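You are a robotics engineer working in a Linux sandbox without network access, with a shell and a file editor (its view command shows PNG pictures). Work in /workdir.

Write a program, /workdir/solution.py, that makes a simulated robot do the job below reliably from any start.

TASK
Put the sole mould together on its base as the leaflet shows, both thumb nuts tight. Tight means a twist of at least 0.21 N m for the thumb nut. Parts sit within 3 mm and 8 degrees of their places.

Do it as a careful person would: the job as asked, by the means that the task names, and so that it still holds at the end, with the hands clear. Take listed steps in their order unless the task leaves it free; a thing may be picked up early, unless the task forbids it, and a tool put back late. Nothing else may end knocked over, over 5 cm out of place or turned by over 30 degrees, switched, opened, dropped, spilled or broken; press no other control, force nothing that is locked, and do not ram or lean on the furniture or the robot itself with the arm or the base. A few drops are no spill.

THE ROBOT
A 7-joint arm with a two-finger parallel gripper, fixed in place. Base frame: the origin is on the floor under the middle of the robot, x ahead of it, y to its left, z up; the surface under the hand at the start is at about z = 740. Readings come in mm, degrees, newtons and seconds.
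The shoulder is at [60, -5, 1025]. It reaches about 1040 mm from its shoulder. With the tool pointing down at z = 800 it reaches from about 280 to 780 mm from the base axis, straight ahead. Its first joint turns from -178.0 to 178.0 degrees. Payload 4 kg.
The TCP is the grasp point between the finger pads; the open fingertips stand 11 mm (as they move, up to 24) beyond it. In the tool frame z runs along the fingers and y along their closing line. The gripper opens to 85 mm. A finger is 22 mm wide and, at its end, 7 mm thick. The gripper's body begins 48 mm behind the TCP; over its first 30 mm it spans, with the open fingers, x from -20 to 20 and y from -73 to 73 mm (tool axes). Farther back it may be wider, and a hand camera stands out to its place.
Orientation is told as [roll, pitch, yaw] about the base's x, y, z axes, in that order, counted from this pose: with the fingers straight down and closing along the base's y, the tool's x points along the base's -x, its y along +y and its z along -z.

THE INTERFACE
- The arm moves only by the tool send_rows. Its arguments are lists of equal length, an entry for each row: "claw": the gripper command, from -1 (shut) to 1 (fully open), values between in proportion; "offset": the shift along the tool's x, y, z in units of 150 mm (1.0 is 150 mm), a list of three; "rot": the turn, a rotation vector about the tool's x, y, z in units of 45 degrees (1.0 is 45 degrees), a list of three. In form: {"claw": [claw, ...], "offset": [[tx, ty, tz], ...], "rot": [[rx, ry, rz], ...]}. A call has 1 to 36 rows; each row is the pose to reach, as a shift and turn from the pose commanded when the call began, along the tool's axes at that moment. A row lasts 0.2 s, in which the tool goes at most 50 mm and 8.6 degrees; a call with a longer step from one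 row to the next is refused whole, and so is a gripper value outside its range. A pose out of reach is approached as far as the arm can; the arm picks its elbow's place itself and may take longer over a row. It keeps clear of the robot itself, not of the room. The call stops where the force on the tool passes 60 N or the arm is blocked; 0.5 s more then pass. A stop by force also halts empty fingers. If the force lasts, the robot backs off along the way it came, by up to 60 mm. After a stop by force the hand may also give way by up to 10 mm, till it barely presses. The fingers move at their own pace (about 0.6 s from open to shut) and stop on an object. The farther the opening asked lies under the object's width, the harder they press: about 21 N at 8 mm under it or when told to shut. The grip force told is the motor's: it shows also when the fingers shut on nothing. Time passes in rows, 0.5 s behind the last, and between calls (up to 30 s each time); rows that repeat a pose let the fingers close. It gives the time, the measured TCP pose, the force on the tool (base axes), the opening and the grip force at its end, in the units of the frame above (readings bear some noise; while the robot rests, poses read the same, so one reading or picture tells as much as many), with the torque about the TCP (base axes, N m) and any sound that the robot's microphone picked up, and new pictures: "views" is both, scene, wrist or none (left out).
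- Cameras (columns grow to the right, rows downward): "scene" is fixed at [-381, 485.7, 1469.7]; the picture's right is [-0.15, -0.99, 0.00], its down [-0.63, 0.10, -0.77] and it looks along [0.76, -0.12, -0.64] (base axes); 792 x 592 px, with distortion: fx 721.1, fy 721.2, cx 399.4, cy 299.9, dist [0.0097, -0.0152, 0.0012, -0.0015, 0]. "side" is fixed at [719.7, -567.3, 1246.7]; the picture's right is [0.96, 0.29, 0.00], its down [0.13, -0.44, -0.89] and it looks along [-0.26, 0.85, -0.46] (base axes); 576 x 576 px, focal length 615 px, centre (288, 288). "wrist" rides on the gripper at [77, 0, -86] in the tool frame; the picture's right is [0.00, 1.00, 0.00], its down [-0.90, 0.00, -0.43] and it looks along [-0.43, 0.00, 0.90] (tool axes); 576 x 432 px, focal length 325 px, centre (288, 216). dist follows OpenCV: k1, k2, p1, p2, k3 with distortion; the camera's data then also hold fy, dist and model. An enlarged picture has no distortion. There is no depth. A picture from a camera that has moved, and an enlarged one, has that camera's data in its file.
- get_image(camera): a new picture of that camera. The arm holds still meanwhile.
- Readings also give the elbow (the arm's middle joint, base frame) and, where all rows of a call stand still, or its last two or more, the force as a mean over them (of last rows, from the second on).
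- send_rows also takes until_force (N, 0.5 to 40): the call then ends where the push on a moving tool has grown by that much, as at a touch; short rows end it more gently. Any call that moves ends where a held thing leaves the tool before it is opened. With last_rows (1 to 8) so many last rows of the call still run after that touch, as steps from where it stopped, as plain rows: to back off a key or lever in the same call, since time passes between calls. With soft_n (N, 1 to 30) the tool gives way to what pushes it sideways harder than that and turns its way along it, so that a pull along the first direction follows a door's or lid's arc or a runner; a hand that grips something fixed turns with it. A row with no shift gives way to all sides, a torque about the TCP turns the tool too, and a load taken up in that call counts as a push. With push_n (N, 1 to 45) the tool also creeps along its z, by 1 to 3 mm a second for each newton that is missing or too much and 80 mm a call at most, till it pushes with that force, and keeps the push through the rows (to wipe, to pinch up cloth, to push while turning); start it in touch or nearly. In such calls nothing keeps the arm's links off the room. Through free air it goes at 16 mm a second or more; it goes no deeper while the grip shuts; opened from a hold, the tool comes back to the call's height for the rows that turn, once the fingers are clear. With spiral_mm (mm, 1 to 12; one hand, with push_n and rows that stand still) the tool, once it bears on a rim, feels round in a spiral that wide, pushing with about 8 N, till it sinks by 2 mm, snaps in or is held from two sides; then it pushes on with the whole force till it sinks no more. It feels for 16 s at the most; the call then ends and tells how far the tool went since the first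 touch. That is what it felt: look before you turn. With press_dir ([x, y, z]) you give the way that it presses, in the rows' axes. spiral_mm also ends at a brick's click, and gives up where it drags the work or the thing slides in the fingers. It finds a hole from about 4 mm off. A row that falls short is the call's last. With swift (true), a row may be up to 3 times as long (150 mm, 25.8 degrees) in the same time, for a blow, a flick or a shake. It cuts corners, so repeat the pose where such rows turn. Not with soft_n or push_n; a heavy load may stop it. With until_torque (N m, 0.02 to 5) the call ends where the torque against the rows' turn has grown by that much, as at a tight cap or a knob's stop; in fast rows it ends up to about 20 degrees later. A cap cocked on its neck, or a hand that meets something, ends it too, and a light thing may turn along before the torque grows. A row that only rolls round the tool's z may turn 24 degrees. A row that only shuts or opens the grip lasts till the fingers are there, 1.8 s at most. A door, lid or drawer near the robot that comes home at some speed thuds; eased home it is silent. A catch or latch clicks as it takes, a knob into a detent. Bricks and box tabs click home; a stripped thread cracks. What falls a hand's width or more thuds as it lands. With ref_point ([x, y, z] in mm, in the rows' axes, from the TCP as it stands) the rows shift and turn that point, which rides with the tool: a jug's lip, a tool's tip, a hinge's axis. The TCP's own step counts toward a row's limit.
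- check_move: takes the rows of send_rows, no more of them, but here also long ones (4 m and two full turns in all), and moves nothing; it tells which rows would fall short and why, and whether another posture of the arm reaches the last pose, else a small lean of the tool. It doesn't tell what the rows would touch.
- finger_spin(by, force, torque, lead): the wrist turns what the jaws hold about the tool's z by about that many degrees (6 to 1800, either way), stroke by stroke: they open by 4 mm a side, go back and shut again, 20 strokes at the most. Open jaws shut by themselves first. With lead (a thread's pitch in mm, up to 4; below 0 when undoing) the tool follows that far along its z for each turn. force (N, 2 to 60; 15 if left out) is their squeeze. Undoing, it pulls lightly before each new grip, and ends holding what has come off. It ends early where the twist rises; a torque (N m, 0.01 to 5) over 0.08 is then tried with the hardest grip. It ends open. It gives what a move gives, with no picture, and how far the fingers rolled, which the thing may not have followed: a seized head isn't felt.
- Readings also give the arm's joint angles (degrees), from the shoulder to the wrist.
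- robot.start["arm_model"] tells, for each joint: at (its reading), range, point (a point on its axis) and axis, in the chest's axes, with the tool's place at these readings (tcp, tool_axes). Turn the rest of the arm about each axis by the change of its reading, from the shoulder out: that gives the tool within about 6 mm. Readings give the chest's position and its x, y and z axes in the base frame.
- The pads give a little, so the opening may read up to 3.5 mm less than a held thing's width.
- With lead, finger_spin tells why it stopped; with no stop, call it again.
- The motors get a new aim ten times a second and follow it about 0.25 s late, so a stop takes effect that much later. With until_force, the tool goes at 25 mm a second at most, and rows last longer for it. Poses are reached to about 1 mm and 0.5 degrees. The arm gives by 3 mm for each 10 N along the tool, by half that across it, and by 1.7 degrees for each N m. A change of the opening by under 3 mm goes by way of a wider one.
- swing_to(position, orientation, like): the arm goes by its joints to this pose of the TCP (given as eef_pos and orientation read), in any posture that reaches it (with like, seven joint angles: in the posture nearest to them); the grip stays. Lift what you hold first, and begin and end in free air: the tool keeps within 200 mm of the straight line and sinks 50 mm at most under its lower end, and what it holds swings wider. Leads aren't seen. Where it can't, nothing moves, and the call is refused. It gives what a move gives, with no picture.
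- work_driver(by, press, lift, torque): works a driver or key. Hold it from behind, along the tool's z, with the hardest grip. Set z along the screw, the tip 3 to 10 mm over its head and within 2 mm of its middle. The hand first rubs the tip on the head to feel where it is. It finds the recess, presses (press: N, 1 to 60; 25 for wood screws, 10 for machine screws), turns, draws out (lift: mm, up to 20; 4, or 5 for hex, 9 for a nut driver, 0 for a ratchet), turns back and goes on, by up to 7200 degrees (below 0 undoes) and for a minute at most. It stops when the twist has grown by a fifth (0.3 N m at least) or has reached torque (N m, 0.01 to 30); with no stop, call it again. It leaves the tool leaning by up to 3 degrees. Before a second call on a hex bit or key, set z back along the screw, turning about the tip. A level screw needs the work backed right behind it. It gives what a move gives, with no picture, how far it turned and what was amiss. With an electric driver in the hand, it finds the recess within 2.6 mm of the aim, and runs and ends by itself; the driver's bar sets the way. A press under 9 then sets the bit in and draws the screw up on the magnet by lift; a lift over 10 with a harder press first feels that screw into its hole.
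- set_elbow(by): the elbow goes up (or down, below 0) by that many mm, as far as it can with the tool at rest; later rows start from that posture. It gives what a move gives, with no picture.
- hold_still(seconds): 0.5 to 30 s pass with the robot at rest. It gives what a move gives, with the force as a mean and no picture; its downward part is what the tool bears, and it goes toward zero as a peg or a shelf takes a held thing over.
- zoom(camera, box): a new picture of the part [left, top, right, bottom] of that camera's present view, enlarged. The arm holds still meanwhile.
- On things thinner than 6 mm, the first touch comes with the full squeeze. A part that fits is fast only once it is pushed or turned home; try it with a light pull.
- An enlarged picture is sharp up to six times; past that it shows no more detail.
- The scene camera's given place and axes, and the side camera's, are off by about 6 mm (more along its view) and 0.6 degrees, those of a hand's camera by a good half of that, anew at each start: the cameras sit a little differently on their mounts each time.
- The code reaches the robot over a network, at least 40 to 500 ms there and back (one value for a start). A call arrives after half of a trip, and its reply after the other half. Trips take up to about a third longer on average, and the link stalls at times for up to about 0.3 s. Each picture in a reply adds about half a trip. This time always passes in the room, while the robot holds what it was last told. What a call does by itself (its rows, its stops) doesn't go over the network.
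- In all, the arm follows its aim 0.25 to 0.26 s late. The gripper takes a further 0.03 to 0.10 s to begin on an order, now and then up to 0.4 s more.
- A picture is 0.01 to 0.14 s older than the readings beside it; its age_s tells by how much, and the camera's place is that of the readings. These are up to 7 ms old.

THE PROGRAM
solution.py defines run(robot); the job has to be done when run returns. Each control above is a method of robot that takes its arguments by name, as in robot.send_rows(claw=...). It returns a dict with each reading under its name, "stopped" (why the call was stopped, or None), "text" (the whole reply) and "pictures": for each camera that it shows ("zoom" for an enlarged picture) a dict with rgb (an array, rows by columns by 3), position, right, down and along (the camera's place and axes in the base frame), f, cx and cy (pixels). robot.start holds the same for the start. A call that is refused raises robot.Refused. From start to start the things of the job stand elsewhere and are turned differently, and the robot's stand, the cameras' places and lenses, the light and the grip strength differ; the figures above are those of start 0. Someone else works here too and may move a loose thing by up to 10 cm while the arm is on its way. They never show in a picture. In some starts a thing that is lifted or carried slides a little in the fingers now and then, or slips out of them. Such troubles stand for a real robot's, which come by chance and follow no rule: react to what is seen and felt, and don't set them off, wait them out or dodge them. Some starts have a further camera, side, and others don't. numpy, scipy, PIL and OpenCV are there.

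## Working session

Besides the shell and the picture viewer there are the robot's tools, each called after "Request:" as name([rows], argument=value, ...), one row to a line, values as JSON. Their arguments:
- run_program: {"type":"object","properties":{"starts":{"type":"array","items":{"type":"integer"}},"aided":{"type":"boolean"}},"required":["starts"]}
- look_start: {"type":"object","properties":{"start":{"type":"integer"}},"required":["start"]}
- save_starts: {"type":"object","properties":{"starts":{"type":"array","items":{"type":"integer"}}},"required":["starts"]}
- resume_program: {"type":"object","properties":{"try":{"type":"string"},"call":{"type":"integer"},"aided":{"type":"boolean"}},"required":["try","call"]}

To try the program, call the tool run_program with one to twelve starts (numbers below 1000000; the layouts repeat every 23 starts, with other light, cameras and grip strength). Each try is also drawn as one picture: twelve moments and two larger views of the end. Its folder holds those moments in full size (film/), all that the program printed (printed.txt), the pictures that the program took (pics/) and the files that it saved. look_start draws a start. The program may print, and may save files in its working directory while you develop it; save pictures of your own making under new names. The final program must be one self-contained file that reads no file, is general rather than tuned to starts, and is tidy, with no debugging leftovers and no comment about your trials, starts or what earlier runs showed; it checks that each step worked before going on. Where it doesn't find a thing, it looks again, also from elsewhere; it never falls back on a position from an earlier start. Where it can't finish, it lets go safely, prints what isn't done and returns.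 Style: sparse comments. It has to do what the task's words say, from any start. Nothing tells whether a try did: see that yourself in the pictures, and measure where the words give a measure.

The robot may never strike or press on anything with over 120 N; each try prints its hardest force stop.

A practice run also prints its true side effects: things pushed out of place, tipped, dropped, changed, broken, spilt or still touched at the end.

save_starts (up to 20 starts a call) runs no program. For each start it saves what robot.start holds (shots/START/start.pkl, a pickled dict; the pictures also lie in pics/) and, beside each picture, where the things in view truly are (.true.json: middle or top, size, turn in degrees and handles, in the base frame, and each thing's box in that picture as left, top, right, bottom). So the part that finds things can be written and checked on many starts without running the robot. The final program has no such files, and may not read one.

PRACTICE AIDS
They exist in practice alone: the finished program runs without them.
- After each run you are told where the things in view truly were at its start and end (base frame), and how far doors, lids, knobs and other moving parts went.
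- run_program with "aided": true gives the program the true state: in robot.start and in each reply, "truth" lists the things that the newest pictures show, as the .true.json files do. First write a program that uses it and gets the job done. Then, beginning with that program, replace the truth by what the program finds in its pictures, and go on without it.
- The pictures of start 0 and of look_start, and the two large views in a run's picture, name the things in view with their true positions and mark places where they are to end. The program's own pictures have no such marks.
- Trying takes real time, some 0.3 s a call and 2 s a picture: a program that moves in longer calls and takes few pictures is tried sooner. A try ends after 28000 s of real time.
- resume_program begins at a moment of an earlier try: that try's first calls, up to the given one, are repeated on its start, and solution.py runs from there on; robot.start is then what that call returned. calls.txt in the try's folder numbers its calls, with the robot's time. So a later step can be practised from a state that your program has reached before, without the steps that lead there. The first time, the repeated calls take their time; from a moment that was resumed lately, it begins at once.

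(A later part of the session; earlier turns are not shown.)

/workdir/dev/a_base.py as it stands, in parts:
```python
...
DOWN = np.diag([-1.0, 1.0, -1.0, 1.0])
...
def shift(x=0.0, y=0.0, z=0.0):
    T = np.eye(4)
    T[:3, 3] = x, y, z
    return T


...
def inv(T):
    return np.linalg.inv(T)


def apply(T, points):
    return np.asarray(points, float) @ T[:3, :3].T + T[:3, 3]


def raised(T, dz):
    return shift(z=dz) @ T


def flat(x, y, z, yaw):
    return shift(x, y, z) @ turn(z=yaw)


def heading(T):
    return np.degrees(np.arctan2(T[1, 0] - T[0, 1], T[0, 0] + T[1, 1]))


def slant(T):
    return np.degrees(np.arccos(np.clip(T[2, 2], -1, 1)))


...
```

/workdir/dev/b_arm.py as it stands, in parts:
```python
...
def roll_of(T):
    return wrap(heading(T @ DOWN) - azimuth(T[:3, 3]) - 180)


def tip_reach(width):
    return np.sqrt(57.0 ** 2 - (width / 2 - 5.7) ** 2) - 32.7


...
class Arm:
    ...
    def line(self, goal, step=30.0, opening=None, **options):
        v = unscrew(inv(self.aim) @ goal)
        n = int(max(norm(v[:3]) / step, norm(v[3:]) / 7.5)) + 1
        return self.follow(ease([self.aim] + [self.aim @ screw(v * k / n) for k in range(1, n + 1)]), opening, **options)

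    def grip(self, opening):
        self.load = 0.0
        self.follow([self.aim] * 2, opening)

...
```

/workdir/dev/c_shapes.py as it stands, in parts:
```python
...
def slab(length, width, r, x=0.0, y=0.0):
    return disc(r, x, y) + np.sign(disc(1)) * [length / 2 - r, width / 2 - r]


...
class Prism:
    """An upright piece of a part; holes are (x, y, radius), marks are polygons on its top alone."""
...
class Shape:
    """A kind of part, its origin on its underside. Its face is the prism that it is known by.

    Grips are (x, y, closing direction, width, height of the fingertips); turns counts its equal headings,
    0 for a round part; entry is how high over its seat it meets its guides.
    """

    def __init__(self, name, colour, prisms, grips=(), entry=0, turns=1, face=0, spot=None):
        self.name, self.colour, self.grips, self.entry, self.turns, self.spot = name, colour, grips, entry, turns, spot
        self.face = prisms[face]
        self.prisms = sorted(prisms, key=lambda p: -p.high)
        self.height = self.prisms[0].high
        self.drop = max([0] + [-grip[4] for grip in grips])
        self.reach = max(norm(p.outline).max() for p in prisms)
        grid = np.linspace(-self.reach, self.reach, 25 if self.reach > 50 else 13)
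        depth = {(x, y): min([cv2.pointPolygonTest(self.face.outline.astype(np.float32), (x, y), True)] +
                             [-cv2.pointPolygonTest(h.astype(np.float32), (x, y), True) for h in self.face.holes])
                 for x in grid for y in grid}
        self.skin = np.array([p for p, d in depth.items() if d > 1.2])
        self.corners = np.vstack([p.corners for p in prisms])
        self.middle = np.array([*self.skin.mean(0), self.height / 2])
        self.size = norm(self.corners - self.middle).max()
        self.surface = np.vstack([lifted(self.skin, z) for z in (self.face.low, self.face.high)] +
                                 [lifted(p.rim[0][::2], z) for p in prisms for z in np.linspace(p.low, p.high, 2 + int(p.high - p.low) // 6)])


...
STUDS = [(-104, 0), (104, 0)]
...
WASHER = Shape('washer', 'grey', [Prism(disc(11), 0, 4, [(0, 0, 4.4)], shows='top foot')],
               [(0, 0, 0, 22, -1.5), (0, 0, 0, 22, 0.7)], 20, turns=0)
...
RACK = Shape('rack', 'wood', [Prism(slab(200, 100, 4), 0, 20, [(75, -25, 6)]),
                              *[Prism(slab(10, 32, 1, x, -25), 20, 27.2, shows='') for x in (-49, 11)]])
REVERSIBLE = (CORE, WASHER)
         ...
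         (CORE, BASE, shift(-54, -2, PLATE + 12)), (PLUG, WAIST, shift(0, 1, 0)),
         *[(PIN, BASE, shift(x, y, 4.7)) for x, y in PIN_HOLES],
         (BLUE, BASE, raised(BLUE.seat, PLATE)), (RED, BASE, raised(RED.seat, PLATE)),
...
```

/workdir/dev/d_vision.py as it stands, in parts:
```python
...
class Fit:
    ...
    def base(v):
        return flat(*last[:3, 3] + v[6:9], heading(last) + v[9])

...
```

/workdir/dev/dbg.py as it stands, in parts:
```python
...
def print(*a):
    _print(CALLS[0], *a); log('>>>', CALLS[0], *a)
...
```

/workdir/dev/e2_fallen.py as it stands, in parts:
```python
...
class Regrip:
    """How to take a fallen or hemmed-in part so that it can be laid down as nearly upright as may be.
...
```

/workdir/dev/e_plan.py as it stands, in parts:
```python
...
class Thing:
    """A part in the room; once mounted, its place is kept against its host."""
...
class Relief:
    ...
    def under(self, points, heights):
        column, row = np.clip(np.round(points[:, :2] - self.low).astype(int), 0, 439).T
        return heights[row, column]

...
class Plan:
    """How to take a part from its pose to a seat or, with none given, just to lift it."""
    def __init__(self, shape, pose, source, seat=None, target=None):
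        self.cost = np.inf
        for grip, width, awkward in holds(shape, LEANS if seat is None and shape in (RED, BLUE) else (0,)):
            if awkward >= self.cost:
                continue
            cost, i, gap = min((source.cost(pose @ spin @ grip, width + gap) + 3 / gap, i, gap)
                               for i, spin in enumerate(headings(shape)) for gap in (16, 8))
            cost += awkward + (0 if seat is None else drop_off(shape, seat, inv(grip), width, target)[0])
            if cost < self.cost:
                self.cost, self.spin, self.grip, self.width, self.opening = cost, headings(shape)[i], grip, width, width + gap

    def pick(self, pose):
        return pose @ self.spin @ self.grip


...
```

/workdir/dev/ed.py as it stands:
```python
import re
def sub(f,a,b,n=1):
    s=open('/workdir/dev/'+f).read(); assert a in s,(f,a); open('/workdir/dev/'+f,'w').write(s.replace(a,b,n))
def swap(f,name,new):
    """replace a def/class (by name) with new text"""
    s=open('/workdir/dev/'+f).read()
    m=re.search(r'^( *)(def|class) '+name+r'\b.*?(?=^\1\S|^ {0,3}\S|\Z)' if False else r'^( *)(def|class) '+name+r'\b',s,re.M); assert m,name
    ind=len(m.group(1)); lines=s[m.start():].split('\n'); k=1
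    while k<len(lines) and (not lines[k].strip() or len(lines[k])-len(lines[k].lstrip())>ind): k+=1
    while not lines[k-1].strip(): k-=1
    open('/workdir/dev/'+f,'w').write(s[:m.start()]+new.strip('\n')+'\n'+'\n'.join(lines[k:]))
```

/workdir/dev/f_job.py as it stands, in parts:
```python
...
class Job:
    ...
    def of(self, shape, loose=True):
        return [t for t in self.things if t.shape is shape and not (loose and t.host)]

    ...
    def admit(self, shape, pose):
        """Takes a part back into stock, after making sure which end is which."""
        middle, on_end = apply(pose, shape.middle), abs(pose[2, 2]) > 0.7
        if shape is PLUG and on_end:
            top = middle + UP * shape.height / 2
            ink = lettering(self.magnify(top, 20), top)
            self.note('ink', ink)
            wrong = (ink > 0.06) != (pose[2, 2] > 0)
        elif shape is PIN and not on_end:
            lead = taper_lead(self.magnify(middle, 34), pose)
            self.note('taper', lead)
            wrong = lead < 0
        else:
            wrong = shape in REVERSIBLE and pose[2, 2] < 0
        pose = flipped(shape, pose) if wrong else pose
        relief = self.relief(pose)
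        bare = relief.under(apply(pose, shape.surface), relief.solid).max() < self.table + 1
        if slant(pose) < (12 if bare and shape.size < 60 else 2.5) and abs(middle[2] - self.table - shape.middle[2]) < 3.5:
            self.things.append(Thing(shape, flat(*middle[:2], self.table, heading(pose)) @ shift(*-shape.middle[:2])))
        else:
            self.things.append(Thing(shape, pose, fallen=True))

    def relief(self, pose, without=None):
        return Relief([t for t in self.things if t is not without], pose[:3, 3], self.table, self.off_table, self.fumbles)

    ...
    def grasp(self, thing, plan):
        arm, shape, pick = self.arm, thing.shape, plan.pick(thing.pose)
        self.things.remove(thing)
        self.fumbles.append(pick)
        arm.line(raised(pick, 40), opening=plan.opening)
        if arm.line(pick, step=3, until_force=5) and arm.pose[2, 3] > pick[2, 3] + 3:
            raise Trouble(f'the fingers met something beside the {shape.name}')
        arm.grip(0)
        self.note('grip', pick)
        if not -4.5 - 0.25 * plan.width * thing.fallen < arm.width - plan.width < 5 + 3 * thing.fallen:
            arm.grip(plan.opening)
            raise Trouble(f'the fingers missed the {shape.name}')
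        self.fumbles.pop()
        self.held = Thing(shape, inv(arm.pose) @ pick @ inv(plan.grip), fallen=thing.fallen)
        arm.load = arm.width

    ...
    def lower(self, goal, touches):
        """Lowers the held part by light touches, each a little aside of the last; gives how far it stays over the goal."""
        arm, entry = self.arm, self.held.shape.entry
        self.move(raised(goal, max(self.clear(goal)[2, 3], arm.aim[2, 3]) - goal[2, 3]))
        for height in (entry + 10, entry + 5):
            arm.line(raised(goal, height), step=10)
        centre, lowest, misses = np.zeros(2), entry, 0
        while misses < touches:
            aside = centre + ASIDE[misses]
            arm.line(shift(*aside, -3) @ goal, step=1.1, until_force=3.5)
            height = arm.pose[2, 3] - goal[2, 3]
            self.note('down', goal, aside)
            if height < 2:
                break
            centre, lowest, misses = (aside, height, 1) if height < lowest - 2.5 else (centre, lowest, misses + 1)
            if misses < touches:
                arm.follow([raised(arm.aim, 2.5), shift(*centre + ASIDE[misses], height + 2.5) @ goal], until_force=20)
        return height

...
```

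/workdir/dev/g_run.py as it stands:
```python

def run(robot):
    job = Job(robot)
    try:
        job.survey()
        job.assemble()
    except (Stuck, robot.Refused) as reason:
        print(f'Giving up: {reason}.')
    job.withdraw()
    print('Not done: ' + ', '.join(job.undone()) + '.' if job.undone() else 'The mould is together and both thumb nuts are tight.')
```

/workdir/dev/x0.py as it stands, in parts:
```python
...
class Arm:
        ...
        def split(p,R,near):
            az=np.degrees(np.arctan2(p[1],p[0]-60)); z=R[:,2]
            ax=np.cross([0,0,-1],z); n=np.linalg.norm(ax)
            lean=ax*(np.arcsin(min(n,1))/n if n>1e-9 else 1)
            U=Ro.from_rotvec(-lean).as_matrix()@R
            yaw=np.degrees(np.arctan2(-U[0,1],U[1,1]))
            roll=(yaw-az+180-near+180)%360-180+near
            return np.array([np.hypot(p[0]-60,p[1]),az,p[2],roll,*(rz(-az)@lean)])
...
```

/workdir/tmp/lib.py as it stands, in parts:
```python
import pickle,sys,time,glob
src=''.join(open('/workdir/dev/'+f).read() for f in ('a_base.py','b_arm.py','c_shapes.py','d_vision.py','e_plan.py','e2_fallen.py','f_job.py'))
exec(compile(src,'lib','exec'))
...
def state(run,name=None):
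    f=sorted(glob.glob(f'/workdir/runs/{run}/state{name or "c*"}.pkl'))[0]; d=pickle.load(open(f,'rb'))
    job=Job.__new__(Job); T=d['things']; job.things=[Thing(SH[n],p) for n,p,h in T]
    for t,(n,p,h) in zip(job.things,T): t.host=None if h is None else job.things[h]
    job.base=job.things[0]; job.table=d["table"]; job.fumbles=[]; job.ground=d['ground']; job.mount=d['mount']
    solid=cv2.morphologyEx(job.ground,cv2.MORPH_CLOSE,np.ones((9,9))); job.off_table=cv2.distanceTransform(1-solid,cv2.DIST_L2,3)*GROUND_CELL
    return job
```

View /workdir/tmp/a.png

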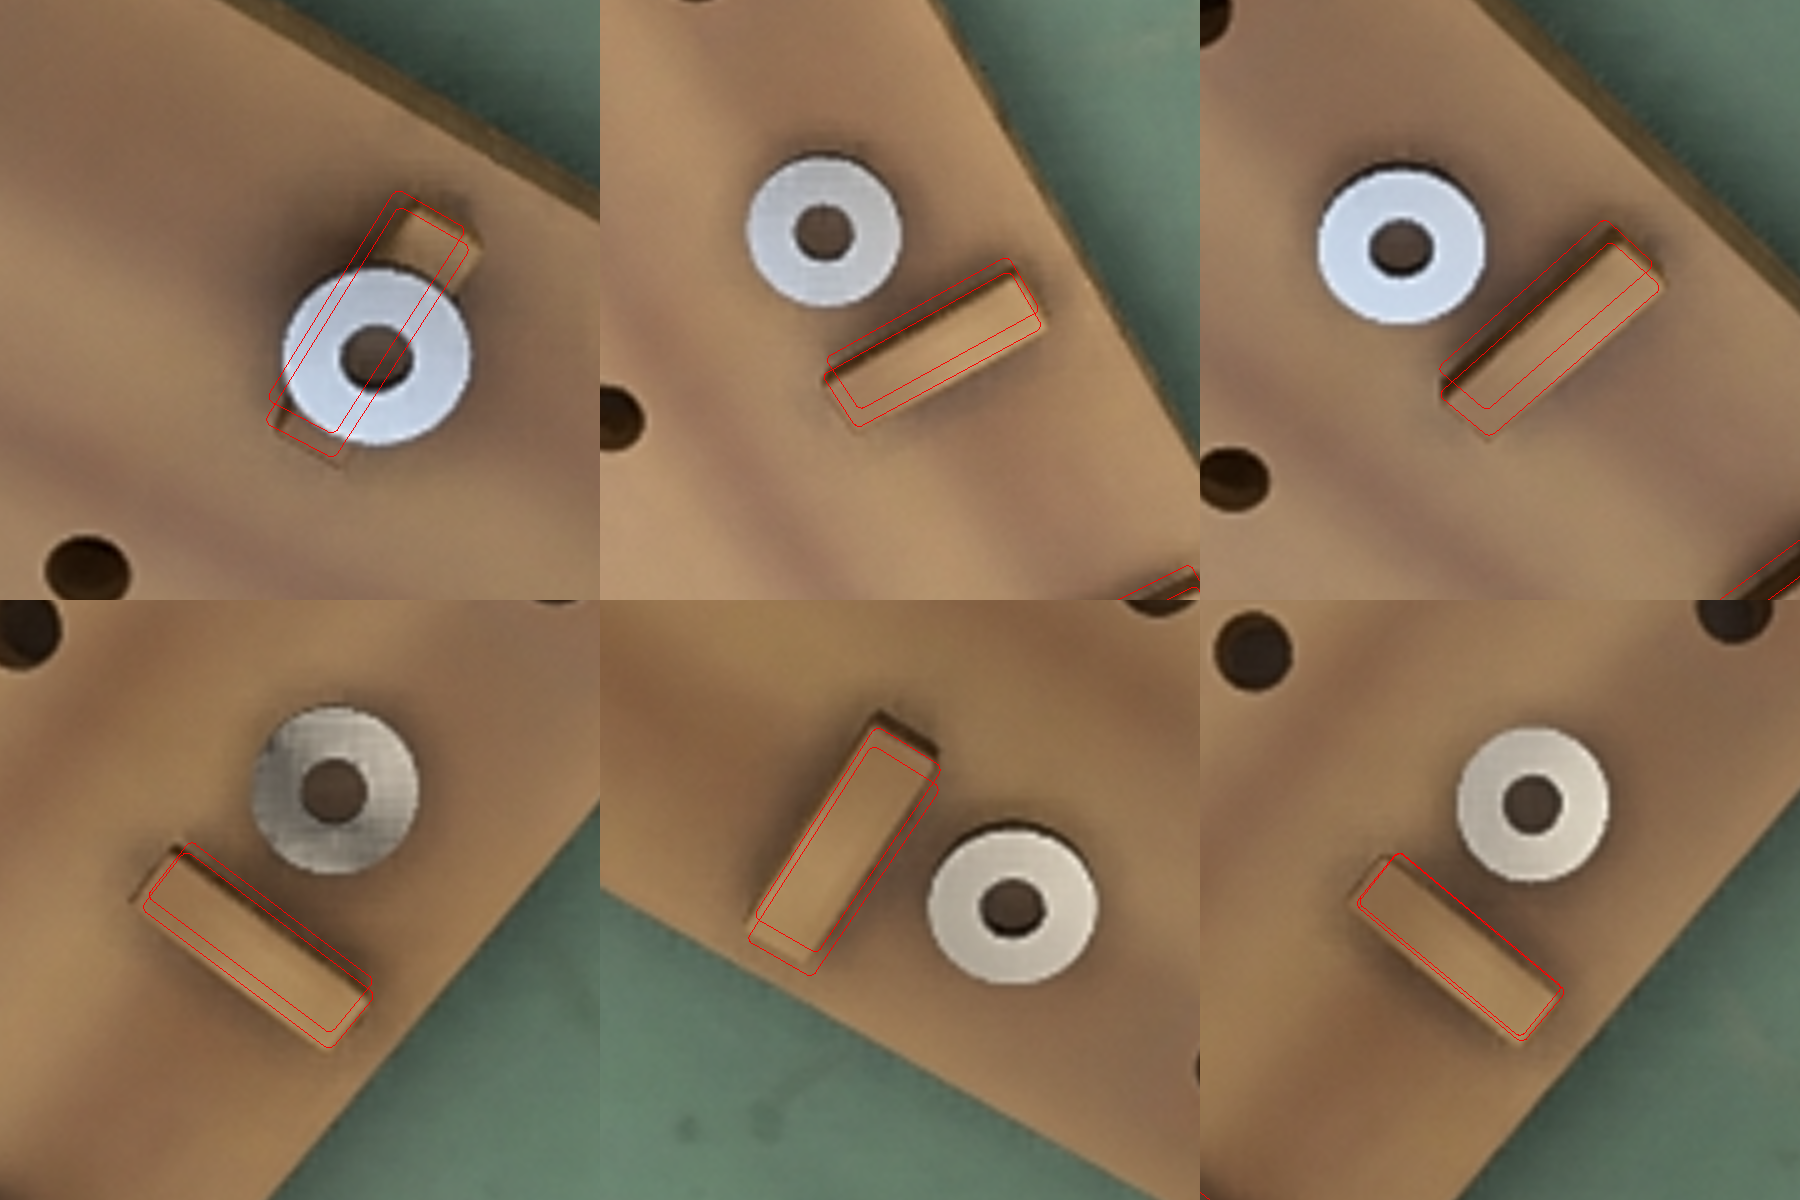

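```bash
cd /workdir/dev; cat > /tmp/x.py <<'E'
from ed import *
sub('c_shapes.py',"        self.drop = max([0] + [-grip[4] for grip in grips])\n","        self.drop = 3.5 if self.height < 6 else 0\n")
sub('c_shapes.py',"""    0 for a round part; entry is how high over its seat it meets its guides.
""","""    0 for a round part; entry is how high over its seat it meets its guides. The fingertips stand out
    under a thin part, which so has a small drop left when they touch down.
""")
sub('c_shapes.py',"Prism(slab(10, 32, 1, x, -25), 20, 27.2","Prism(slab(12, 33, 1, x, -25), 20, 27.2")
sub('c_shapes.py',"shift(x, y, 4.7)","shift(x, y, 4.9)")
sub('e_plan.py',"""            cost, i, gap = min((source.cost(pose @ spin @ grip, width + gap) + 3 / gap, i, gap)
                               for i, spin in enumerate(headings(shape)) for gap in (16, 8))
""","""            picks = [pose @ spin @ grip for spin in headings(shape)]
            shut = [source.cost(T, width + 5) if shape.drop else 0 for T in picks]
            cost, i, gap = min((max(source.cost(T, width + gap), shut[i]) + 3 / gap, i, gap)
                               for i, T in enumerate(picks) for gap in (16, 8))
""")
sub('f_job.py',"if arm.line(pick, step=3, until_force=5) and","if arm.line(raised(pick, -0.6 * shape.drop), step=3, until_force=5) and")
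sub('f_job.py',"""        arm, entry = self.arm, self.held.shape.entry
""","""        arm, entry, goal = self.arm, self.held.shape.entry, raised(goal, self.held.shape.drop)
""")
sub('f_job.py',"""        bare = relief.under(apply(pose, shape.surface), relief.solid).max() < self.table + 1
        if slant(pose) < (12 if bare and shape.size < 60 else 2.5) and abs(middle[2] - self.table - shape.middle[2]) < 3.5:
            self.things.append(Thing(shape, flat(*middle[:2], self.table, heading(pose)) @ shift(*-shape.middle[:2])))
        else:
            self.things.append(Thing(shape, pose, fallen=True))
""","""        under = relief.under(apply(pose, shape.surface), relief.solid)
        floor = max(float(np.median(under)), self.table)
        level = slant(pose) < (12 if np.ptp(under) < 1 and shape.size < 60 else 2.5) and abs(middle[2] - floor - shape.middle[2]) < 3.5
        if level and (floor < self.table + 1 or shape.drop):
            pose = flat(*middle[:2], floor, heading(pose)) @ shift(*-shape.middle[:2])
        self.things.append(Thing(shape, pose, fallen=not level or floor > self.table + 1))
""")
E
PYTHONPATH=. python3 /tmp/x.py; cd ../tmp; cat > z11.py <<'E'
from lib import *
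for r in sorted(glob.glob('/workdir/runs/02[178]*')):
    r=r.split('/')[-1]
    try: j=state(r,'14')
    except Exception: continue
    o=[]
    for w,(x,y) in zip(j.of(WASHER),STUDS):
        seat=j.base.pose@shift(x,y,52); t=time.time(); p=Plan(WASHER,w.pose,j.relief(w.pose),seat,j.relief(seat)); T=p.pick(w.pose)
        yv=(inv(j.of(RACK)[0].pose)@T)[:3,1]
        o.append(f'cost {p.cost:.2f} dir {abs(np.degrees(np.arctan(yv[1]/yv[0]))):.0f} roll {roll_of(T):.0f} tip {(inv(w.pose)@T@shift(z=tip_reach(22)))[2,3]:.1f} tilt {slant(T@DOWN):.0f} {time.time()-t:.1f}s')
    print(r,*o)
j=state('028_start38','f335'); j.note=lambda *a:None
j.admit(WASHER,flat(663.9,118.5,760.2,0)); th=j.things[-1]; print(th.pose[:3,3],th.fallen)
p=Regrip(WASHER,th.pose,j.relief(th.pose),j.relief(th.pose,th)); print(p.cost,p.left,(inv(th.pose)@p.pick(th.pose)@shift(z=tip_reach(22)))[:3,3])
E
OMP_NUM_THREADS=1 python3 z11.py; cd ../runs; for s in 26 27 34 37 41; do echo; echo == $s; grep -B4 -A12 '>>>.*Trying' 028_start$s/log.txt | cut -c1-150 | grep -v "track\|plan  "; done
```

```text
021_start0 cost 0.99 dir 15 roll 13 tip -1.5 tilt 0 0.4s cost 0.99 dir 15 roll 18 tip -1.5 tilt 0 0.3s
021_start11 cost 1.49 dir 15 roll 15 tip 0.0 tilt 8 0.7s cost 0.99 dir 15 roll 21 tip -1.5 tilt 0 0.4s
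021_start12 cost 0.99 dir 15 roll -28 tip -1.5 tilt 0 0.4s cost 0.99 dir 15 roll -22 tip -1.5 tilt 0 0.4s
021_start13 cost 0.99 dir 15 roll 7 tip -1.5 tilt 0 0.3s cost 1.51 dir 15 roll 13 tip 0.0 tilt 8 0.7s
021_start3 cost 0.99 dir 15 roll 12 tip -1.5 tilt 0 0.3s cost 1.06 dir 15 roll 18 tip -1.5 tilt 0 0.4s
021_start5 cost 0.99 dir 15 roll 31 tip -1.5 tilt 0 0.3s cost 0.99 dir 15 roll 35 tip -1.5 tilt 0 0.4s
021_start6 cost 0.99 dir 15 roll 2 tip -1.5 tilt 0 0.4s cost 0.99 dir 15 roll 8 tip -1.5 tilt 0 0.4s
021_start7 cost 0.99 dir 15 roll 29 tip -1.5 tilt 0 0.3s cost 1.07 dir 15 roll -117 tip -1.5 tilt 0 0.5s
021_start8 cost 0.99 dir 15 roll 13 tip -1.5 tilt 0 0.4s cost 0.99 dir 15 roll 18 tip -1.5 tilt 0 0.3s
021_start9 cost 1.08 dir 15 roll 14 tip -1.5 tilt 0 0.5s cost 0.99 dir 15 roll 19 tip -1.5 tilt 0 0.3s
027_start10 cost 0.99 dir 15 roll 15 tip -1.5 tilt 0 0.5s cost 0.99 dir 15 roll 20 tip -1.5 tilt 0 0.3s
027_start12 cost 0.99 dir 15 roll -28 tip -1.5 tilt 0 0.3s cost 0.99 dir 15 roll -22 tip -1.5 tilt 0 0.3s
027_start2 cost 0.99 dir 15 roll -1 tip -1.5 tilt 0 0.4s cost 0.99 dir 15 roll 6 tip -1.5 tilt 0 0.4s
028_start26 cost 0.99 dir 15 roll 12 tip -1.5 tilt 0 0.3s cost 1.06 dir 15 roll 18 tip -1.5 tilt 0 0.5s
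028_start27 cost 0.99 dir 15 roll 33 tip -1.5 tilt 0 0.4s cost 0.99 dir 15 roll 36 tip -1.5 tilt 0 0.3s
028_start31 cost 0.99 dir 15 roll 13 tip -1.5 tilt 0 0.3s cost 0.99 dir 15 roll 18 tip -1.5 tilt 0 0.3s
028_start34 cost 1.49 dir 15 roll 15 tip 0.0 tilt 8 0.6s cost 0.99 dir 15 roll 21 tip -1.5 tilt 0 0.4s
028_start37 cost 0.99 dir 15 roll 27 tip -1.5 tilt 0 0.4s cost 0.99 dir 15 roll 32 tip -1.5 tilt 0 0.3s
028_start38 cost 0.99 dir 15 roll 32 tip -1.5 tilt 0 0.3s cost 0.99 dir 15 roll 36 tip -1.5 tilt 0 0.4s
028_start39 cost 0.99 dir 15 roll 24 tip -1.5 tilt 0 0.4s cost 0.99 dir 15 roll 29 tip -1.5 tilt 0 0.4s
028_start41 cost 0.99 dir 15 roll 16 tip -1.5 tilt 0 0.4s cost 1.21 dir 15 roll 21 tip -1.5 tilt 0 0.5s
[663.9  118.5  761.39] True
4.956079719557065 0 [ 1.3  -0.75  1.  ]

== 26
 75 grip    err [ 0.3 -0.2 -0.2] [0.1 0.  0. ] F [ 0.3 -0.6  0.5] w 53.1 28.5 t 154.3
 77 held    v23 toe insert q0.97 u0.95 s0.83 [ 0.2  0.2 -0.3 -0.4  1.3  0.5] F [-0.5  0.4  0.2] [-1.  0.  0.] w 53.1
    ! 79 send_rows stopped in row 6: the held thing left the tool; the commanded pose is now the measured one [] [362.1, 572.8, 804.0]
>>> 79 Trying again: the part slipped out of the fingers.
 83 placed  v24 toe insert q0.31 u0.43 s1.00 [ 1.6 -1.6 -0.7 -0.1 -0.1  0.1]
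 89 found   v27 toe insert 0.94 [363.7 593.5 765.3] 0
 95 inspect v30 toe insert 0.95 0.48 0.20 0.11 [363.8 593.4 765.7] [ -0.7  -0.4 100. ]
 95 regrip  toe insert cost 2.5 left 0 w 52.2 open 70.2 pick tilt 0 roll -89 put tilt 0
100 grip    err [-0.2  0.2  0.7] [ 0.1 -0.1 -0. ] F [-0.1 -0.6 -1.7] w 53.3 27.7 t 210.5
100 setdown 0.1 6 [262.3 489.6 739.6] 530 110
104 laid    err [ 0.3 -0.8  0.4] [-0.   0.   0.2] F [-0.9 -0.3  0.6] w 53.3 29.0 t 223.8
111 seen    v31 toe insert [-0.1 -0.7  0.1] [262.2 488.9 739.6]
114 grip    err [ 0.4  0.8 -0.6] [-0.1  0.2 -0.2] F [-0.5  0.5  0.3] w 53.3 28.9 t 243.7
116 held    v32 toe insert q0.96 u0.95 s0.83 [ 1.3  0.5  0.2 -0.5  1.3  0.6] F [ 0.3 -0.6 -0.4] [ 0. -2. -2.] w 53.3

== 27
220 seen    v48 blue side frame [ 0.2  0.2 -0. ] [ 461.4 -248.4  739.9]
223 grip    err [0.5 0.3 0.9] [-0.  -0.1 -0. ] F [-0.4 -0.2  1.5] w 19.9 44.5 t 415.7
    ! 224 send_rows stopped in row 8: the held thing left the tool; the commanded pose is now the measured one [] [420.0, -289.7, 862.8]
>>> 224 Trying again: the part slipped out of the fingers.
232 found   v51 blue side frame 0.98 [ 467.  -251.   751.3] 0
238 inspect v54 blue side frame 0.98 0.11 0.71 0.12 [ 467.1 -251.   751.7] [ -0.7   0.2 100. ]
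240 seen    v55 blue side frame [ 0.2 -0.1  0.1] [ 462.9 -250.1  739.9]
243 grip    err [-0.3  0.4 -0.6] [0.2 0.3 0. ] F [0.3 0.6 1.5] w 19.6 44.7 t 459.7
245 held    v56 blue side frame q0.72 u0.86 s0.54 [-0.3 -0.6 -0.5  0.4  0.3  0.5] F [ 0.4  0.  -3.3] [-1.  4.  1.] w 19.6
250 down    err [-0.4  0.3 -0.3] [ 0.3 -0.3  0. ] F [-0.1  0.3 -1.5] w 19.6 44.9 t 479.5 [0. 0.]
256 placed  v57 blue side frame q0.98 u0.98 s0.68 [ 0.1 -0.3 -0.5 -0.1  0.2 -0. ]
== 11 red side frame 701
--
284 slid    v63 lid q0.89 u0.92 s0.55 [ 1.5  0.  -1.   0.3 -5.6  0.3]
284 slid    v63 lid q0.98 u0.99 s0.55 [ 1.5  0.  -1.2  0.3 -5.6  0.3]
284 slid    v63 lid q0.99 u0.99 s0.55 [ 1.5  0.  -1.4  0.2 -5.7  0.2]
284 slid    v63 lid q1.00 u1.00 s0.55 [ 1.5  0.  -1.6  0.2 -5.9  0.2]
>>> 284 Trying again: the lid has slid in the fingers.
285 setdown 0.2 6 [ 513.  -329.2  739.9] 560 60
287 held    v64 lid q0.98 u0.98 s0.55 [-0.  -0.  -0.1 -0.  -0.1  0. ] F [ 0.   0.2 -5.6] [-2.  7.  1.] w 32.0
289 laid    err [-0.7 -0.8  1.3] [0.1 0.1 0.1] F [-0.2  0.  -3.6] w 32.0 45.3 t 554.4
295 seen    v65 lid [-0.6  0.2  0. ] [ 512.4 -329.2  739.9]
298 grip    err [-0.1  0.2 -0.6] [ 0.1 -0.1 -0.1] F [0.3 0.  1.3] w 31.9 45.3 t 568.7
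301 held    v66 lid q0.91 u0.93 s0.45 [ 0.4 -0.   1.6  0.3 -0.9  0.1] F [ 1.  -0.6 -4.6] [0. 0. 1.] w 31.9
309 held    v70 lid q0.90 u0.92 s0.45 [ 0.  0.  0. -0. -0.  0.] F [ 0.4 -0.7 -5.9] [ 1. -3. -2.] w 31.9

== 34
254 placed  v44 guide pin q1.00 u0.95 s1.00 [-0.2 -0.3  0.   0.1 -0.   0. ]
== 10 blue side frame 651
257 seen    v45 blue side frame [-0.2 -0.2  0.1] [276.6 576.1 740.7]
>>> 259 Trying again: the fingers met something beside the blue side frame.
267 found   v48 blue side frame 0.97 [186.6 611.8 752.1] 1
273 inspect v51 blue side frame 0.98 0.12 0.74 0.13 [186.5 611.5 752.1] [ -0.6  -0.6 100. ]
276 seen    v52 blue side frame [-0.3  0.   0.1] [189.5 614.4 740.7]
279 grip    err [-0.2  0.8  0.1] [-0.1 -0.1 -0.1] F [-0.9 -0.7  0.6] w 19.5 25.7 t 524.6
281 held    v53 blue side frame q0.96 u0.97 s0.54 [ 0.1 -0.6  0.4  0.3  0.1  0.3] F [-1.1 -0.6 -2.6] [ 0.  6. -3.] w 19.5
286 down    err [0.  0.5 0.4] [-0.  -0.1 -0.2] F [ 0.2 -0.2 -2.8] w 19.5 25.4 t 542.4 [0. 0.]
292 placed  v54 blue side frame q0.97 u0.97 s0.60 [-0.3 -0.  -0.1 -0.2 -0.   0.2]
== 11 red side frame 765

== 37
219 seen    v46 blue side frame [-0.2 -0.4  0. ] [ 81.6 589.7 740. ]
222 grip    err [0.8 0.  1.5] [-0.1 -0.   0.1] F [-0.9  0.3  0.3] w 19.5 21.6 t 406.4
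    ! 223 send_rows stopped in row 12: the held thing left the tool; the commanded pose is now the measured one [] [204.8, 501.0, 864.8]
>>> 223 Trying again: the part slipped out of the fingers.
232 found   v49 blue side frame 0.93 [111.1 562.1 752.1] 0
238 inspect v52 blue side frame 0.96 0.14 0.71 0.14 [110.8 562.1 751.7] [  0.3  -0.2 100. ]
240 seen    v53 blue side frame [ 0.  -0.3 -0. ] [114.2 559.2 740. ]
243 grip    err [-0.6  0.3  0.3] [ 0.1 -0.1 -0.1] F [ 0.8 -0.6 -0.1] w 20.0 21.7 t 451.3
245 held    v54 blue side frame q0.78 u0.80 s0.54 [-0.1  0.8 -0.8  1.  -0.2  0.6] F [-0.9  0.6 -2.7] [-5. -2.  3.] w 20.0
250 down    err [0.9 0.1 0. ] [ 0.2 -0.  -0.1] F [-0.3 -0.5 -1.3] w 20.0 22.1 t 471.7 [0. 0.]
256 placed  v55 blue side frame q0.98 u0.98 s0.70 [ 0.3  0.5 -0.7 -0.2  0.2  0.1]
== 11 red side frame 683
--
320 seen    v69 washer [-1.   0.6  0.7] [468.6  19.9 767.3]
323 grip    err [-0.3 -1.5  0.2] [-0.1  0.3  0.1] F [1.1 0.7 0.5] w 20.2 21.7 t 605.2
    ! 324 send_rows stopped in row 17: the held thing left the tool; the commanded pose is now the measured one [] [406.7, 287.6, 850.5]
>>> 324 Trying again: the part slipped out of the fingers.
332 found   v72 washer 1.00 [347.5 215.1 742.1] 1
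338 inspect v75 washer 0.98 0.92 [347.7 215.  742.2] [  1.1  -1.2 100. ]
340 seen    v76 washer [-0.3  0.1 -0.2] [347.6 214.7 740. ]
343 grip    err [-0.1  0.4  1.3] [-0.  -0.   0.3] F [-0.5  0.7  3.2] w 21.3 21.8 t 651.6
345 held    v77 washer q1.00 u0.92 s0.73 [ 0.3 -0.  -0.1  0.1  0.   0. ] F [-0.5 -0.1  0.4] [-3. -3. -4.] w 21.3
349 down    err [ 0.8 -0.5  0.4] [-0.  -0.   0.1] F [ 0.6  0.1 -0.2] w 21.3 21.3 t 664.5 [0. 0.]
355 placed  v78 washer q0.71 u0.79 s1.00 [-0.5  0.3  0.1  0.2 -0.1 -0. ]
== 15 washer 1021

== 41
== 0 waist insert 93
 34 seen    v16 waist insert [ 0.7 -0.3  0. ] [506.2 105.6 740.6]
 37 grip    err [-1.  -0.  -0.3] [-0.1 -0.   0.2] F [ 0.1 -0.7 -0.9] w 0.0 21.0 t 75.2
>>> 38 Trying again: the fingers missed the waist insert.
 46 found   v19 waist insert 0.98 [493.9 161.3 746.6] 1
 52 inspect v22 waist insert 0.97 0.44 0.53 0.44 [493.7 161.  746.1] [  0.2   0.4 100. ]
 54 seen    v23 waist insert [0.5 0.4 0.1] [490.7 161.7 740.6]
 57 grip    err [1.3 0.4 0.5] [ 0.2  0.2 -0.2] F [ 0.9  0.2 -0.3] w 37.4 25.9 t 117.4
 59 held    v24 waist insert q0.97 u0.96 s0.85 [ 0.4 -1.3  0.2 -0.   0.6 -1.1] F [ 0.5 -0.6 -0.3] [-2.  0. -2.] w 37.4
 63 down    err [0.3 0.2 0.1] [-0.1  0.  -0.3] F [-0.5  1.5  0. ] w 37.4 26.5 t 130.0 [0. 0.]
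 69 placed  v25 waist insert q0.96 u0.97 s1.00 [ 0.1 -0.3 -0.1  0.3  0.7 -0.1]
== 1 heel insert 186
--
333 seen    v70 washer [-1.5 -0.9 -2.4] [637.2 119.8 767.9]
336 grip    err [ 0.2 -1.3  2. ] [ 0.1 -0.  -0.1] F [0.4 0.5 2.1] w 22.1 25.8 t 626.7
    ! 337 send_rows stopped in row 4: the held thing left the tool; the commanded pose is now the measured one [] [637.8, 122.7, 834.3]
>>> 337 Trying again: the part slipped out of the fingers.
345 found   v73 washer 0.98 [651.3 119.5 766.7] 25
351 inspect v76 washer 0.98 0.94 [651.6 119.3 767.5] [ 31.6 -28.3  90.6]
351 regrip  washer cost 4.8 left 0 w 22 open 40 pick tilt 25 roll 124 put tilt 0
356 grip    err [-0.7  0.5  0.2] [0.1 0.1 0.2] F [ 0.  -0.2  0.1] w 21.5 25.4 t 667.6
356 setdown 0.0 6 [620.   -0.  740.6] 560 89
359 laid    err [0.7 1.3 0.9] [ 0.  -0.1 -0.1] F [-0.4  0.2  0.5] w 21.0 25.6 t 675.5
367 seen    v77 washer [0.4 0.4 0. ] [620.4   0.4 740.6]
370 grip    err [0.7 0.7 0.8] [ 0.1 -0.  -0.2] F [ 0.  -0.1  2. ] w 21.3 26.0 t 695.3
372 held    v78 washer q0.75 u0.77 s0.73 [ 0.7  0.  -0.2 -0.3  0.2 -0. ] F [0.1 0.1 0. ] [0. 2. 1.] w 21.3
376 down    err [-0.2 -0.4  0.1] [ 0.1 -0.1 -0.3] F [0.  0.2 0.2] w 20.5 25.6 t 711.8 [0. 0.]
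```

```bash
cd /workdir/dev; ls -la; wc -l *.py; cat mk.sh; nproc
```

```text
total 220
drwxr-xr-x 5 agent agent  4096 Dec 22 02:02 .
drwxr-xr-x 8 agent agent  4096 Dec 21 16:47 ..
-rw-r--r-- 1 agent agent  1586 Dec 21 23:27 a_base.py
-rw-r--r-- 1 agent agent  8166 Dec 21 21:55 b_arm.py
-rw-r--r-- 1 agent agent 10634 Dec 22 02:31 c_shapes.py
-rw-r--r-- 1 agent agent 16454 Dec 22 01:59 d_vision.py
-rw-r--r-- 1 agent agent  4629 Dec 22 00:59 dbg.py
-rw-r--r-- 1 agent agent  1224 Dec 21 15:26 e1.py
-rw-r--r-- 1 agent agent  2512 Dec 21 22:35 e10.py
-rw-r--r-- 1 agent agent  1539 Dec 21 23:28 e11.py
-rw-r--r-- 1 agent agent  1518 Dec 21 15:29 e2.py
-rw-r--r-- 1 agent agent 17686 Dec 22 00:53 e2_fallen.py
-rw-r--r-- 1 agent agent  1720 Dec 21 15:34 e3.py
-rw-r--r-- 1 agent agent  1231 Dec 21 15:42 e4.py
-rw-r--r-- 1 agent agent  1120 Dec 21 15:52 e5.py
-rw-r--r-- 1 agent agent   780 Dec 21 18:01 e6.py
-rw-r--r-- 1 agent agent  1780 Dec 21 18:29 e7.py
-rw-r--r-- 1 agent agent  2504 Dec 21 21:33 e8.py
-rw-r--r-- 1 agent agent   947 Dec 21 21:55 e9.py
-rw-r--r-- 1 agent agent  7466 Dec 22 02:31 e_plan.py
-rw-r--r-- 1 agent agent   692 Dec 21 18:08 ed.py
-rw-r--r-- 1 agent agent 30378 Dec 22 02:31 f_job.py
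-rw-r--r-- 1 agent agent   326 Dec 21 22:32 g_run.py
-rw-r--r-- 1 agent agent   161 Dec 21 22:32 m1.py
-rw-r--r-- 1 agent agent   656 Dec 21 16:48 m2.py
-rw-r--r-- 1 agent agent  1447 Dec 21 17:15 m3.py
-rwxr-xr-x 1 agent agent   195 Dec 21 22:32 mk.sh
drwxr-xr-x 2 agent agent  4096 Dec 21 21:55 old
drwxr-xr-x 2 agent agent  4096 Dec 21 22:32 old2
drwxr-xr-x 2 agent agent  4096 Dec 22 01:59 old3
-rw-r--r-- 1 agent agent   306 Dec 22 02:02 q1.py
-rw-r--r-- 1 agent agent   278 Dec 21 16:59 st.py
-rw-r--r-- 1 agent agent  5736 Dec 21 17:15 state.py
-rw-r--r-- 1 agent agent  3758 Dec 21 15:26 x0.py
    80 a_base.py
   181 b_arm.py
   169 c_shapes.py
   299 d_vision.py
    72 dbg.py
    24 e1.py
    45 e10.py
    33 e11.py
    34 e2.py
   287 e2_fallen.py
    31 e3.py
    28 e4.py
    17 e5.py
    17 e6.py
    28 e7.py
    32 e8.py
    12 e9.py
   144 e_plan.py
    11 ed.py
   571 f_job.py
    10 g_run.py
     7 m1.py
    12 m2.py
    30 m3.py
     7 q1.py
     3 st.py
     1 state.py
    66 x0.py
  2251 total
#!/bin/bash
cd /workdir/dev; cat a_base.py b_arm.py c_shapes.py d_vision.py e_plan.py e2_fallen.py f_job.py g_run.py "$@" > ../solution.py; python3 -c "exec(open('/workdir/solution.py').read())"
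2
```

```bash
cd /workdir/dev; cat a_base.py b_arm.py
```

```text
"""Assembles the sole mould as its leaflet shows. Units: mm, degrees, newtons; poses are 4 x 4 matrices."""
from functools import lru_cache
from itertools import chain, islice, product

import cv2
import numpy as np
from scipy.optimize import least_squares
from scipy.spatial import cKDTree
from scipy.spatial.transform import Rotation

UP = np.array([0.0, 0.0, 1.0])
DOWN = np.diag([-1.0, 1.0, -1.0, 1.0])


class Trouble(Exception):
    """A step that has failed and may be tried again."""


class Stuck(Exception):
    """A step that can't be done."""


# ---------------------------------------------------------------- geometry

def shift(x=0.0, y=0.0, z=0.0):
    T = np.eye(4)
    T[:3, 3] = x, y, z
    return T


def turn(x=0.0, y=0.0, z=0.0):
    T = np.eye(4)
    T[:3, :3] = cv2.Rodrigues(np.radians([x, y, z]).astype(float))[0]
    return T


def screw(v):
    return shift(*v[:3]) @ turn(*v[3:6])


def unscrew(T):
    return np.r_[T[:3, 3], Rotation.from_matrix(T[:3, :3]).as_rotvec(degrees=True)]


def inv(T):
    return np.linalg.inv(T)


def apply(T, points):
    return np.asarray(points, float) @ T[:3, :3].T + T[:3, 3]


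def raised(T, dz):
    return shift(z=dz) @ T


def flat(x, y, z, yaw):
    return shift(x, y, z) @ turn(z=yaw)


def heading(T):
    return np.degrees(np.arctan2(T[1, 0] - T[0, 1], T[0, 0] + T[1, 1]))


def slant(T):
    return np.degrees(np.arccos(np.clip(T[2, 2], -1, 1)))


def wrap(angle):
    return (angle + 180) % 360 - 180


def norm(v):
    return np.linalg.norm(v, axis=-1)


def apart(A, B):
    return norm(A[:2, 3] - B[:2, 3])


# ---------------------------------------------------------------- arm

SHOULDER = np.array([60.0, 0.0, 1025.0])
UPPER_ARM, FOREARM, HAND = 420.8, 314.4, 309.5


def azimuth(p):
    return np.degrees(np.arctan2(p[1] - SHOULDER[1], p[0] - SHOULDER[0]))


def radius(p):
    return norm(np.asarray(p)[..., :2] - SHOULDER[:2])


def polar(r, angle, z):
    return np.array([SHOULDER[0] + r * np.cos(np.radians(angle)), SHOULDER[1] + r * np.sin(np.radians(angle)), z])


def tool_pose(p, roll, tilt=0.0):
    """Roll 0 has the camera on the far side; a positive tilt swings the fingers toward the camera's side."""
    return flat(*p, azimuth(p) + 180 + roll) @ DOWN @ turn(y=tilt)


def roll_of(T):
    return wrap(heading(T @ DOWN) - azimuth(T[:3, 3]) - 180)


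def tip_reach(width):
    return np.sqrt(57.0 ** 2 - (width / 2 - 5.7) ** 2) - 32.7


def posture(T):
    """The wrist's distance from the shoulder and the joint angles with the elbow on top."""
    w = T[:3, 3] - HAND * T[:3, 2] - SHOULDER
    span = norm(w)
    elbow = np.arccos(np.clip((span ** 2 - UPPER_ARM ** 2 - FOREARM ** 2) / (2 * UPPER_ARM * FOREARM), -1, 1))
    base = np.arctan2(w[1], w[0])
    lift = np.arctan2(np.hypot(w[0], w[1]), w[2]) - np.arctan2(FOREARM * np.sin(elbow), UPPER_ARM + FOREARM * np.cos(elbow))
    M = (turn(z=np.degrees(base)) @ turn(y=np.degrees(lift + elbow)))[:3, :3].T @ T[:3, :3] * [-1, -1, 1]
    wrist = -np.arctan2(M[1, 2], M[0, 2]), np.arccos(np.clip(M[2, 2], -1, 1)), -np.arctan2(M[2, 1], -M[2, 0])
    return span, np.degrees([base, lift, 0, elbow, *wrist])


def strain(T):
    """0 for an easy pose, 1 at the edge of the arm's range, more beyond it."""
    span, joints = posture(T)
    wrist = T[:3, 3] - HAND * T[:3, 2]
    body = min((40 - wrist[0]) / 40, (345 - abs(wrist[1])) / 40)
    return max(0, body, (span - 690) / 34, (300 - span) / 35, (joints[5] - 100) / 13, (abs(joints[6]) - 110) / 50,
               (abs(roll_of(T)) - 110) / 50, (abs(joints[4]) - 45) / 40, (18 - joints[5]) / 14)


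def within_reach(T):
    """The pose, drawn in till the arm can take it."""
    wrist = T[:3, 3] - HAND * T[:3, 2] - SHOULDER
    return shift(*wrist[:2] * min(0, np.sqrt(728 ** 2 - wrist[2] ** 2) / norm(wrist[:2]) - 1)) @ T


def ease(poses):
    """The poses after the first, with a short last step, which ends more precisely."""
    back = unscrew(inv(poses[-1]) @ poses[-2])
    return [*poses[1:-1], poses[-1] @ screw(back * 0.5 / max(norm(back[:3]), 2)), poses[-1]]


class Arm:
    def __init__(self, robot):
        self.robot = robot
        self.opening, self.load = 85.0, 0.0
        self.bias = np.zeros(3)
        self.read(robot.start)
        self.aim = self.pose.copy()
        self.doubt = np.array([0.1, 0.005])
        last = robot.start['joint angles'][6]
        self.roll = last + wrap(roll_of(self.pose) - last)

    def read(self, reply):
        self.reply = reply
        self.pose = np.eye(4)
        self.pose[:3, :3] = Rotation.from_euler('xyz', reply['orientation'], degrees=True).as_matrix()
        self.pose = shift(*reply['eef_pos'] + self.bias) @ self.pose @ DOWN
        self.width = reply['gripper_width']
        self.force = np.array(reply['contact_force'])
        return reply

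    def follow(self, poses, opening=None, **options):
        """Runs through the poses; tells whether the tool was stopped on the way."""
        if opening is not None:
            self.opening = float(np.clip(opening, 0, 85))
        while poses:
            steps = [unscrew(inv(self.aim) @ T) for T in poses[:36]]
            count = next((i for i, s in enumerate(steps) if i and norm(s[3:]) > 165), len(steps))
            steps = np.array(steps[:count])
            self.read(self.robot.send_rows(claw=[self.opening / 42.5 - 1] * count, offset=(steps[:, :3] / 150).tolist(),
                                           rot=(steps[:, 3:] / 45).tolist(), views='none', **options))
            for T in poses[:count]:
                self.roll += wrap(roll_of(T) - self.roll)
            goal, poses = poses[count - 1], poses[count:]
            way = goal[:3, 3] - self.aim[:3, 3]
            self.aim = goal
            if self.width < self.load - 5:
                self.load = 0.0
                self.resync()
                raise Trouble('the part slipped out of the fingers')
            if 'as far along as the tool got' in (self.reply['stopped'] or '') and norm(way) > 0:
                self.aim = shift(*way * (way @ (self.pose[:3, 3] - goal[:3, 3])) / (way @ way)) @ goal
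                self.doubt[0] += 0.1
                return True
            error = unscrew(inv(goal) @ self.pose)
            if self.reply['stopped'] or 'out of reach' in self.reply['text'] or norm(error[:3]) > 12 or norm(error[3:]) > 6:
                self.resync()
                return True
            if norm(way) > 0 and not options:
                self.doubt += [0.01 + (norm(way) / 600) ** 2, 0.0003]
                self.blend(0.25 + (min(norm(way), 100) / 150) ** 2)
        return False

    def blend(self, variance):
        """Readings scatter round the commanded pose, which is not told: keep a running estimate of it."""
        error, scatter = unscrew(inv(self.aim) @ self.pose), np.array([variance, 0.05])
        self.doubt = np.maximum(self.doubt, norm(error.reshape(2, 3)) ** 2 / 3 - 2.5 * scatter)
        gain = self.doubt / (self.doubt + scatter)
        self.aim = self.aim @ screw(np.repeat(gain, 3) * error)
        self.doubt *= 1 - gain

    def agree_with(self, tool):
        """Takes over the tool's place as the hand's camera tells it."""
        change = tool[:3, 3] - self.pose[:3, 3]
        self.bias += change
        self.pose, self.aim = shift(*change) @ self.pose, shift(*change) @ self.aim

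    def resync(self):
        self.aim, self.doubt = self.pose.copy(), np.array([1.0, 0.1])
        self.roll += wrap(roll_of(self.pose) - self.roll)

    def line(self, goal, step=30.0, opening=None, **options):
        v = unscrew(inv(self.aim) @ goal)
        n = int(max(norm(v[:3]) / step, norm(v[3:]) / 7.5)) + 1
        return self.follow(ease([self.aim] + [self.aim @ screw(v * k / n) for k in range(1, n + 1)]), opening, **options)

    def grip(self, opening):
        self.load = 0.0
        self.follow([self.aim] * 2, opening)

    def route(self, goals, step):
        """Poses along straight legs that keep off the shoulder, the tool rolling the way that its last joint allows."""
        def numbers(T, roll):
            return np.r_[T[:3, 3], roll, unscrew(turn(z=-heading(T @ DOWN)) @ T @ DOWN)[3:]]

        def pose(v, nearest):
            p = polar(max(radius(v[:3]), nearest), azimuth(v), v[2])
            return within_reach(flat(*p, azimuth(p) + v[3] + 180) @ turn(*v[4:]) @ DOWN)

        poses, a = [], numbers(self.aim, self.roll + wrap(roll_of(self.aim) - self.roll))
        for goal in goals:
            b = numbers(goal, roll_of(goal))
            for n in range(1, 200):
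                leg = [pose(v, min(radius(a), radius(b), 420)) for v in np.linspace(a, b, n + 1)]
                moves = (unscrew(inv(A) @ B) for A, B in zip(leg, leg[1:]))
                if abs(b[3] - a[3]) < 30 * n and all(norm(m[:3]) < step and norm(m[3:]) < 7.5 for m in moves):
                    break
            poses, a = poses + leg[1:], b
        return ease([self.aim] + poses)

    def lift_elbow(self):
        joints = posture(self.pose)[1]
        sag = SHOULDER[2] + UPPER_ARM * np.cos(np.radians(joints[1])) - self.reply['elbow'][2]
        if sag > 25:
            self.read(self.robot.set_elbow(by=float(min(sag, 200))))

    def contorted(self):
        joints = self.reply['joint angles']
        return abs(joints[2]) > 70 or abs(joints[4]) > 100 or joints[5] < -25

    def swing(self, T):
        """Goes to the pose by the joints, into the posture with the elbow on top and the wrist bent down."""
        angles = Rotation.from_matrix((T @ DOWN)[:3, :3]).as_euler('xyz', degrees=True)
        self.read(self.robot.swing_to(position=T[:3, 3].tolist(), orientation=angles.tolist(), like=posture(T)[1].tolist()))
        self.roll = roll_of(self.pose)
        self.resync()
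```

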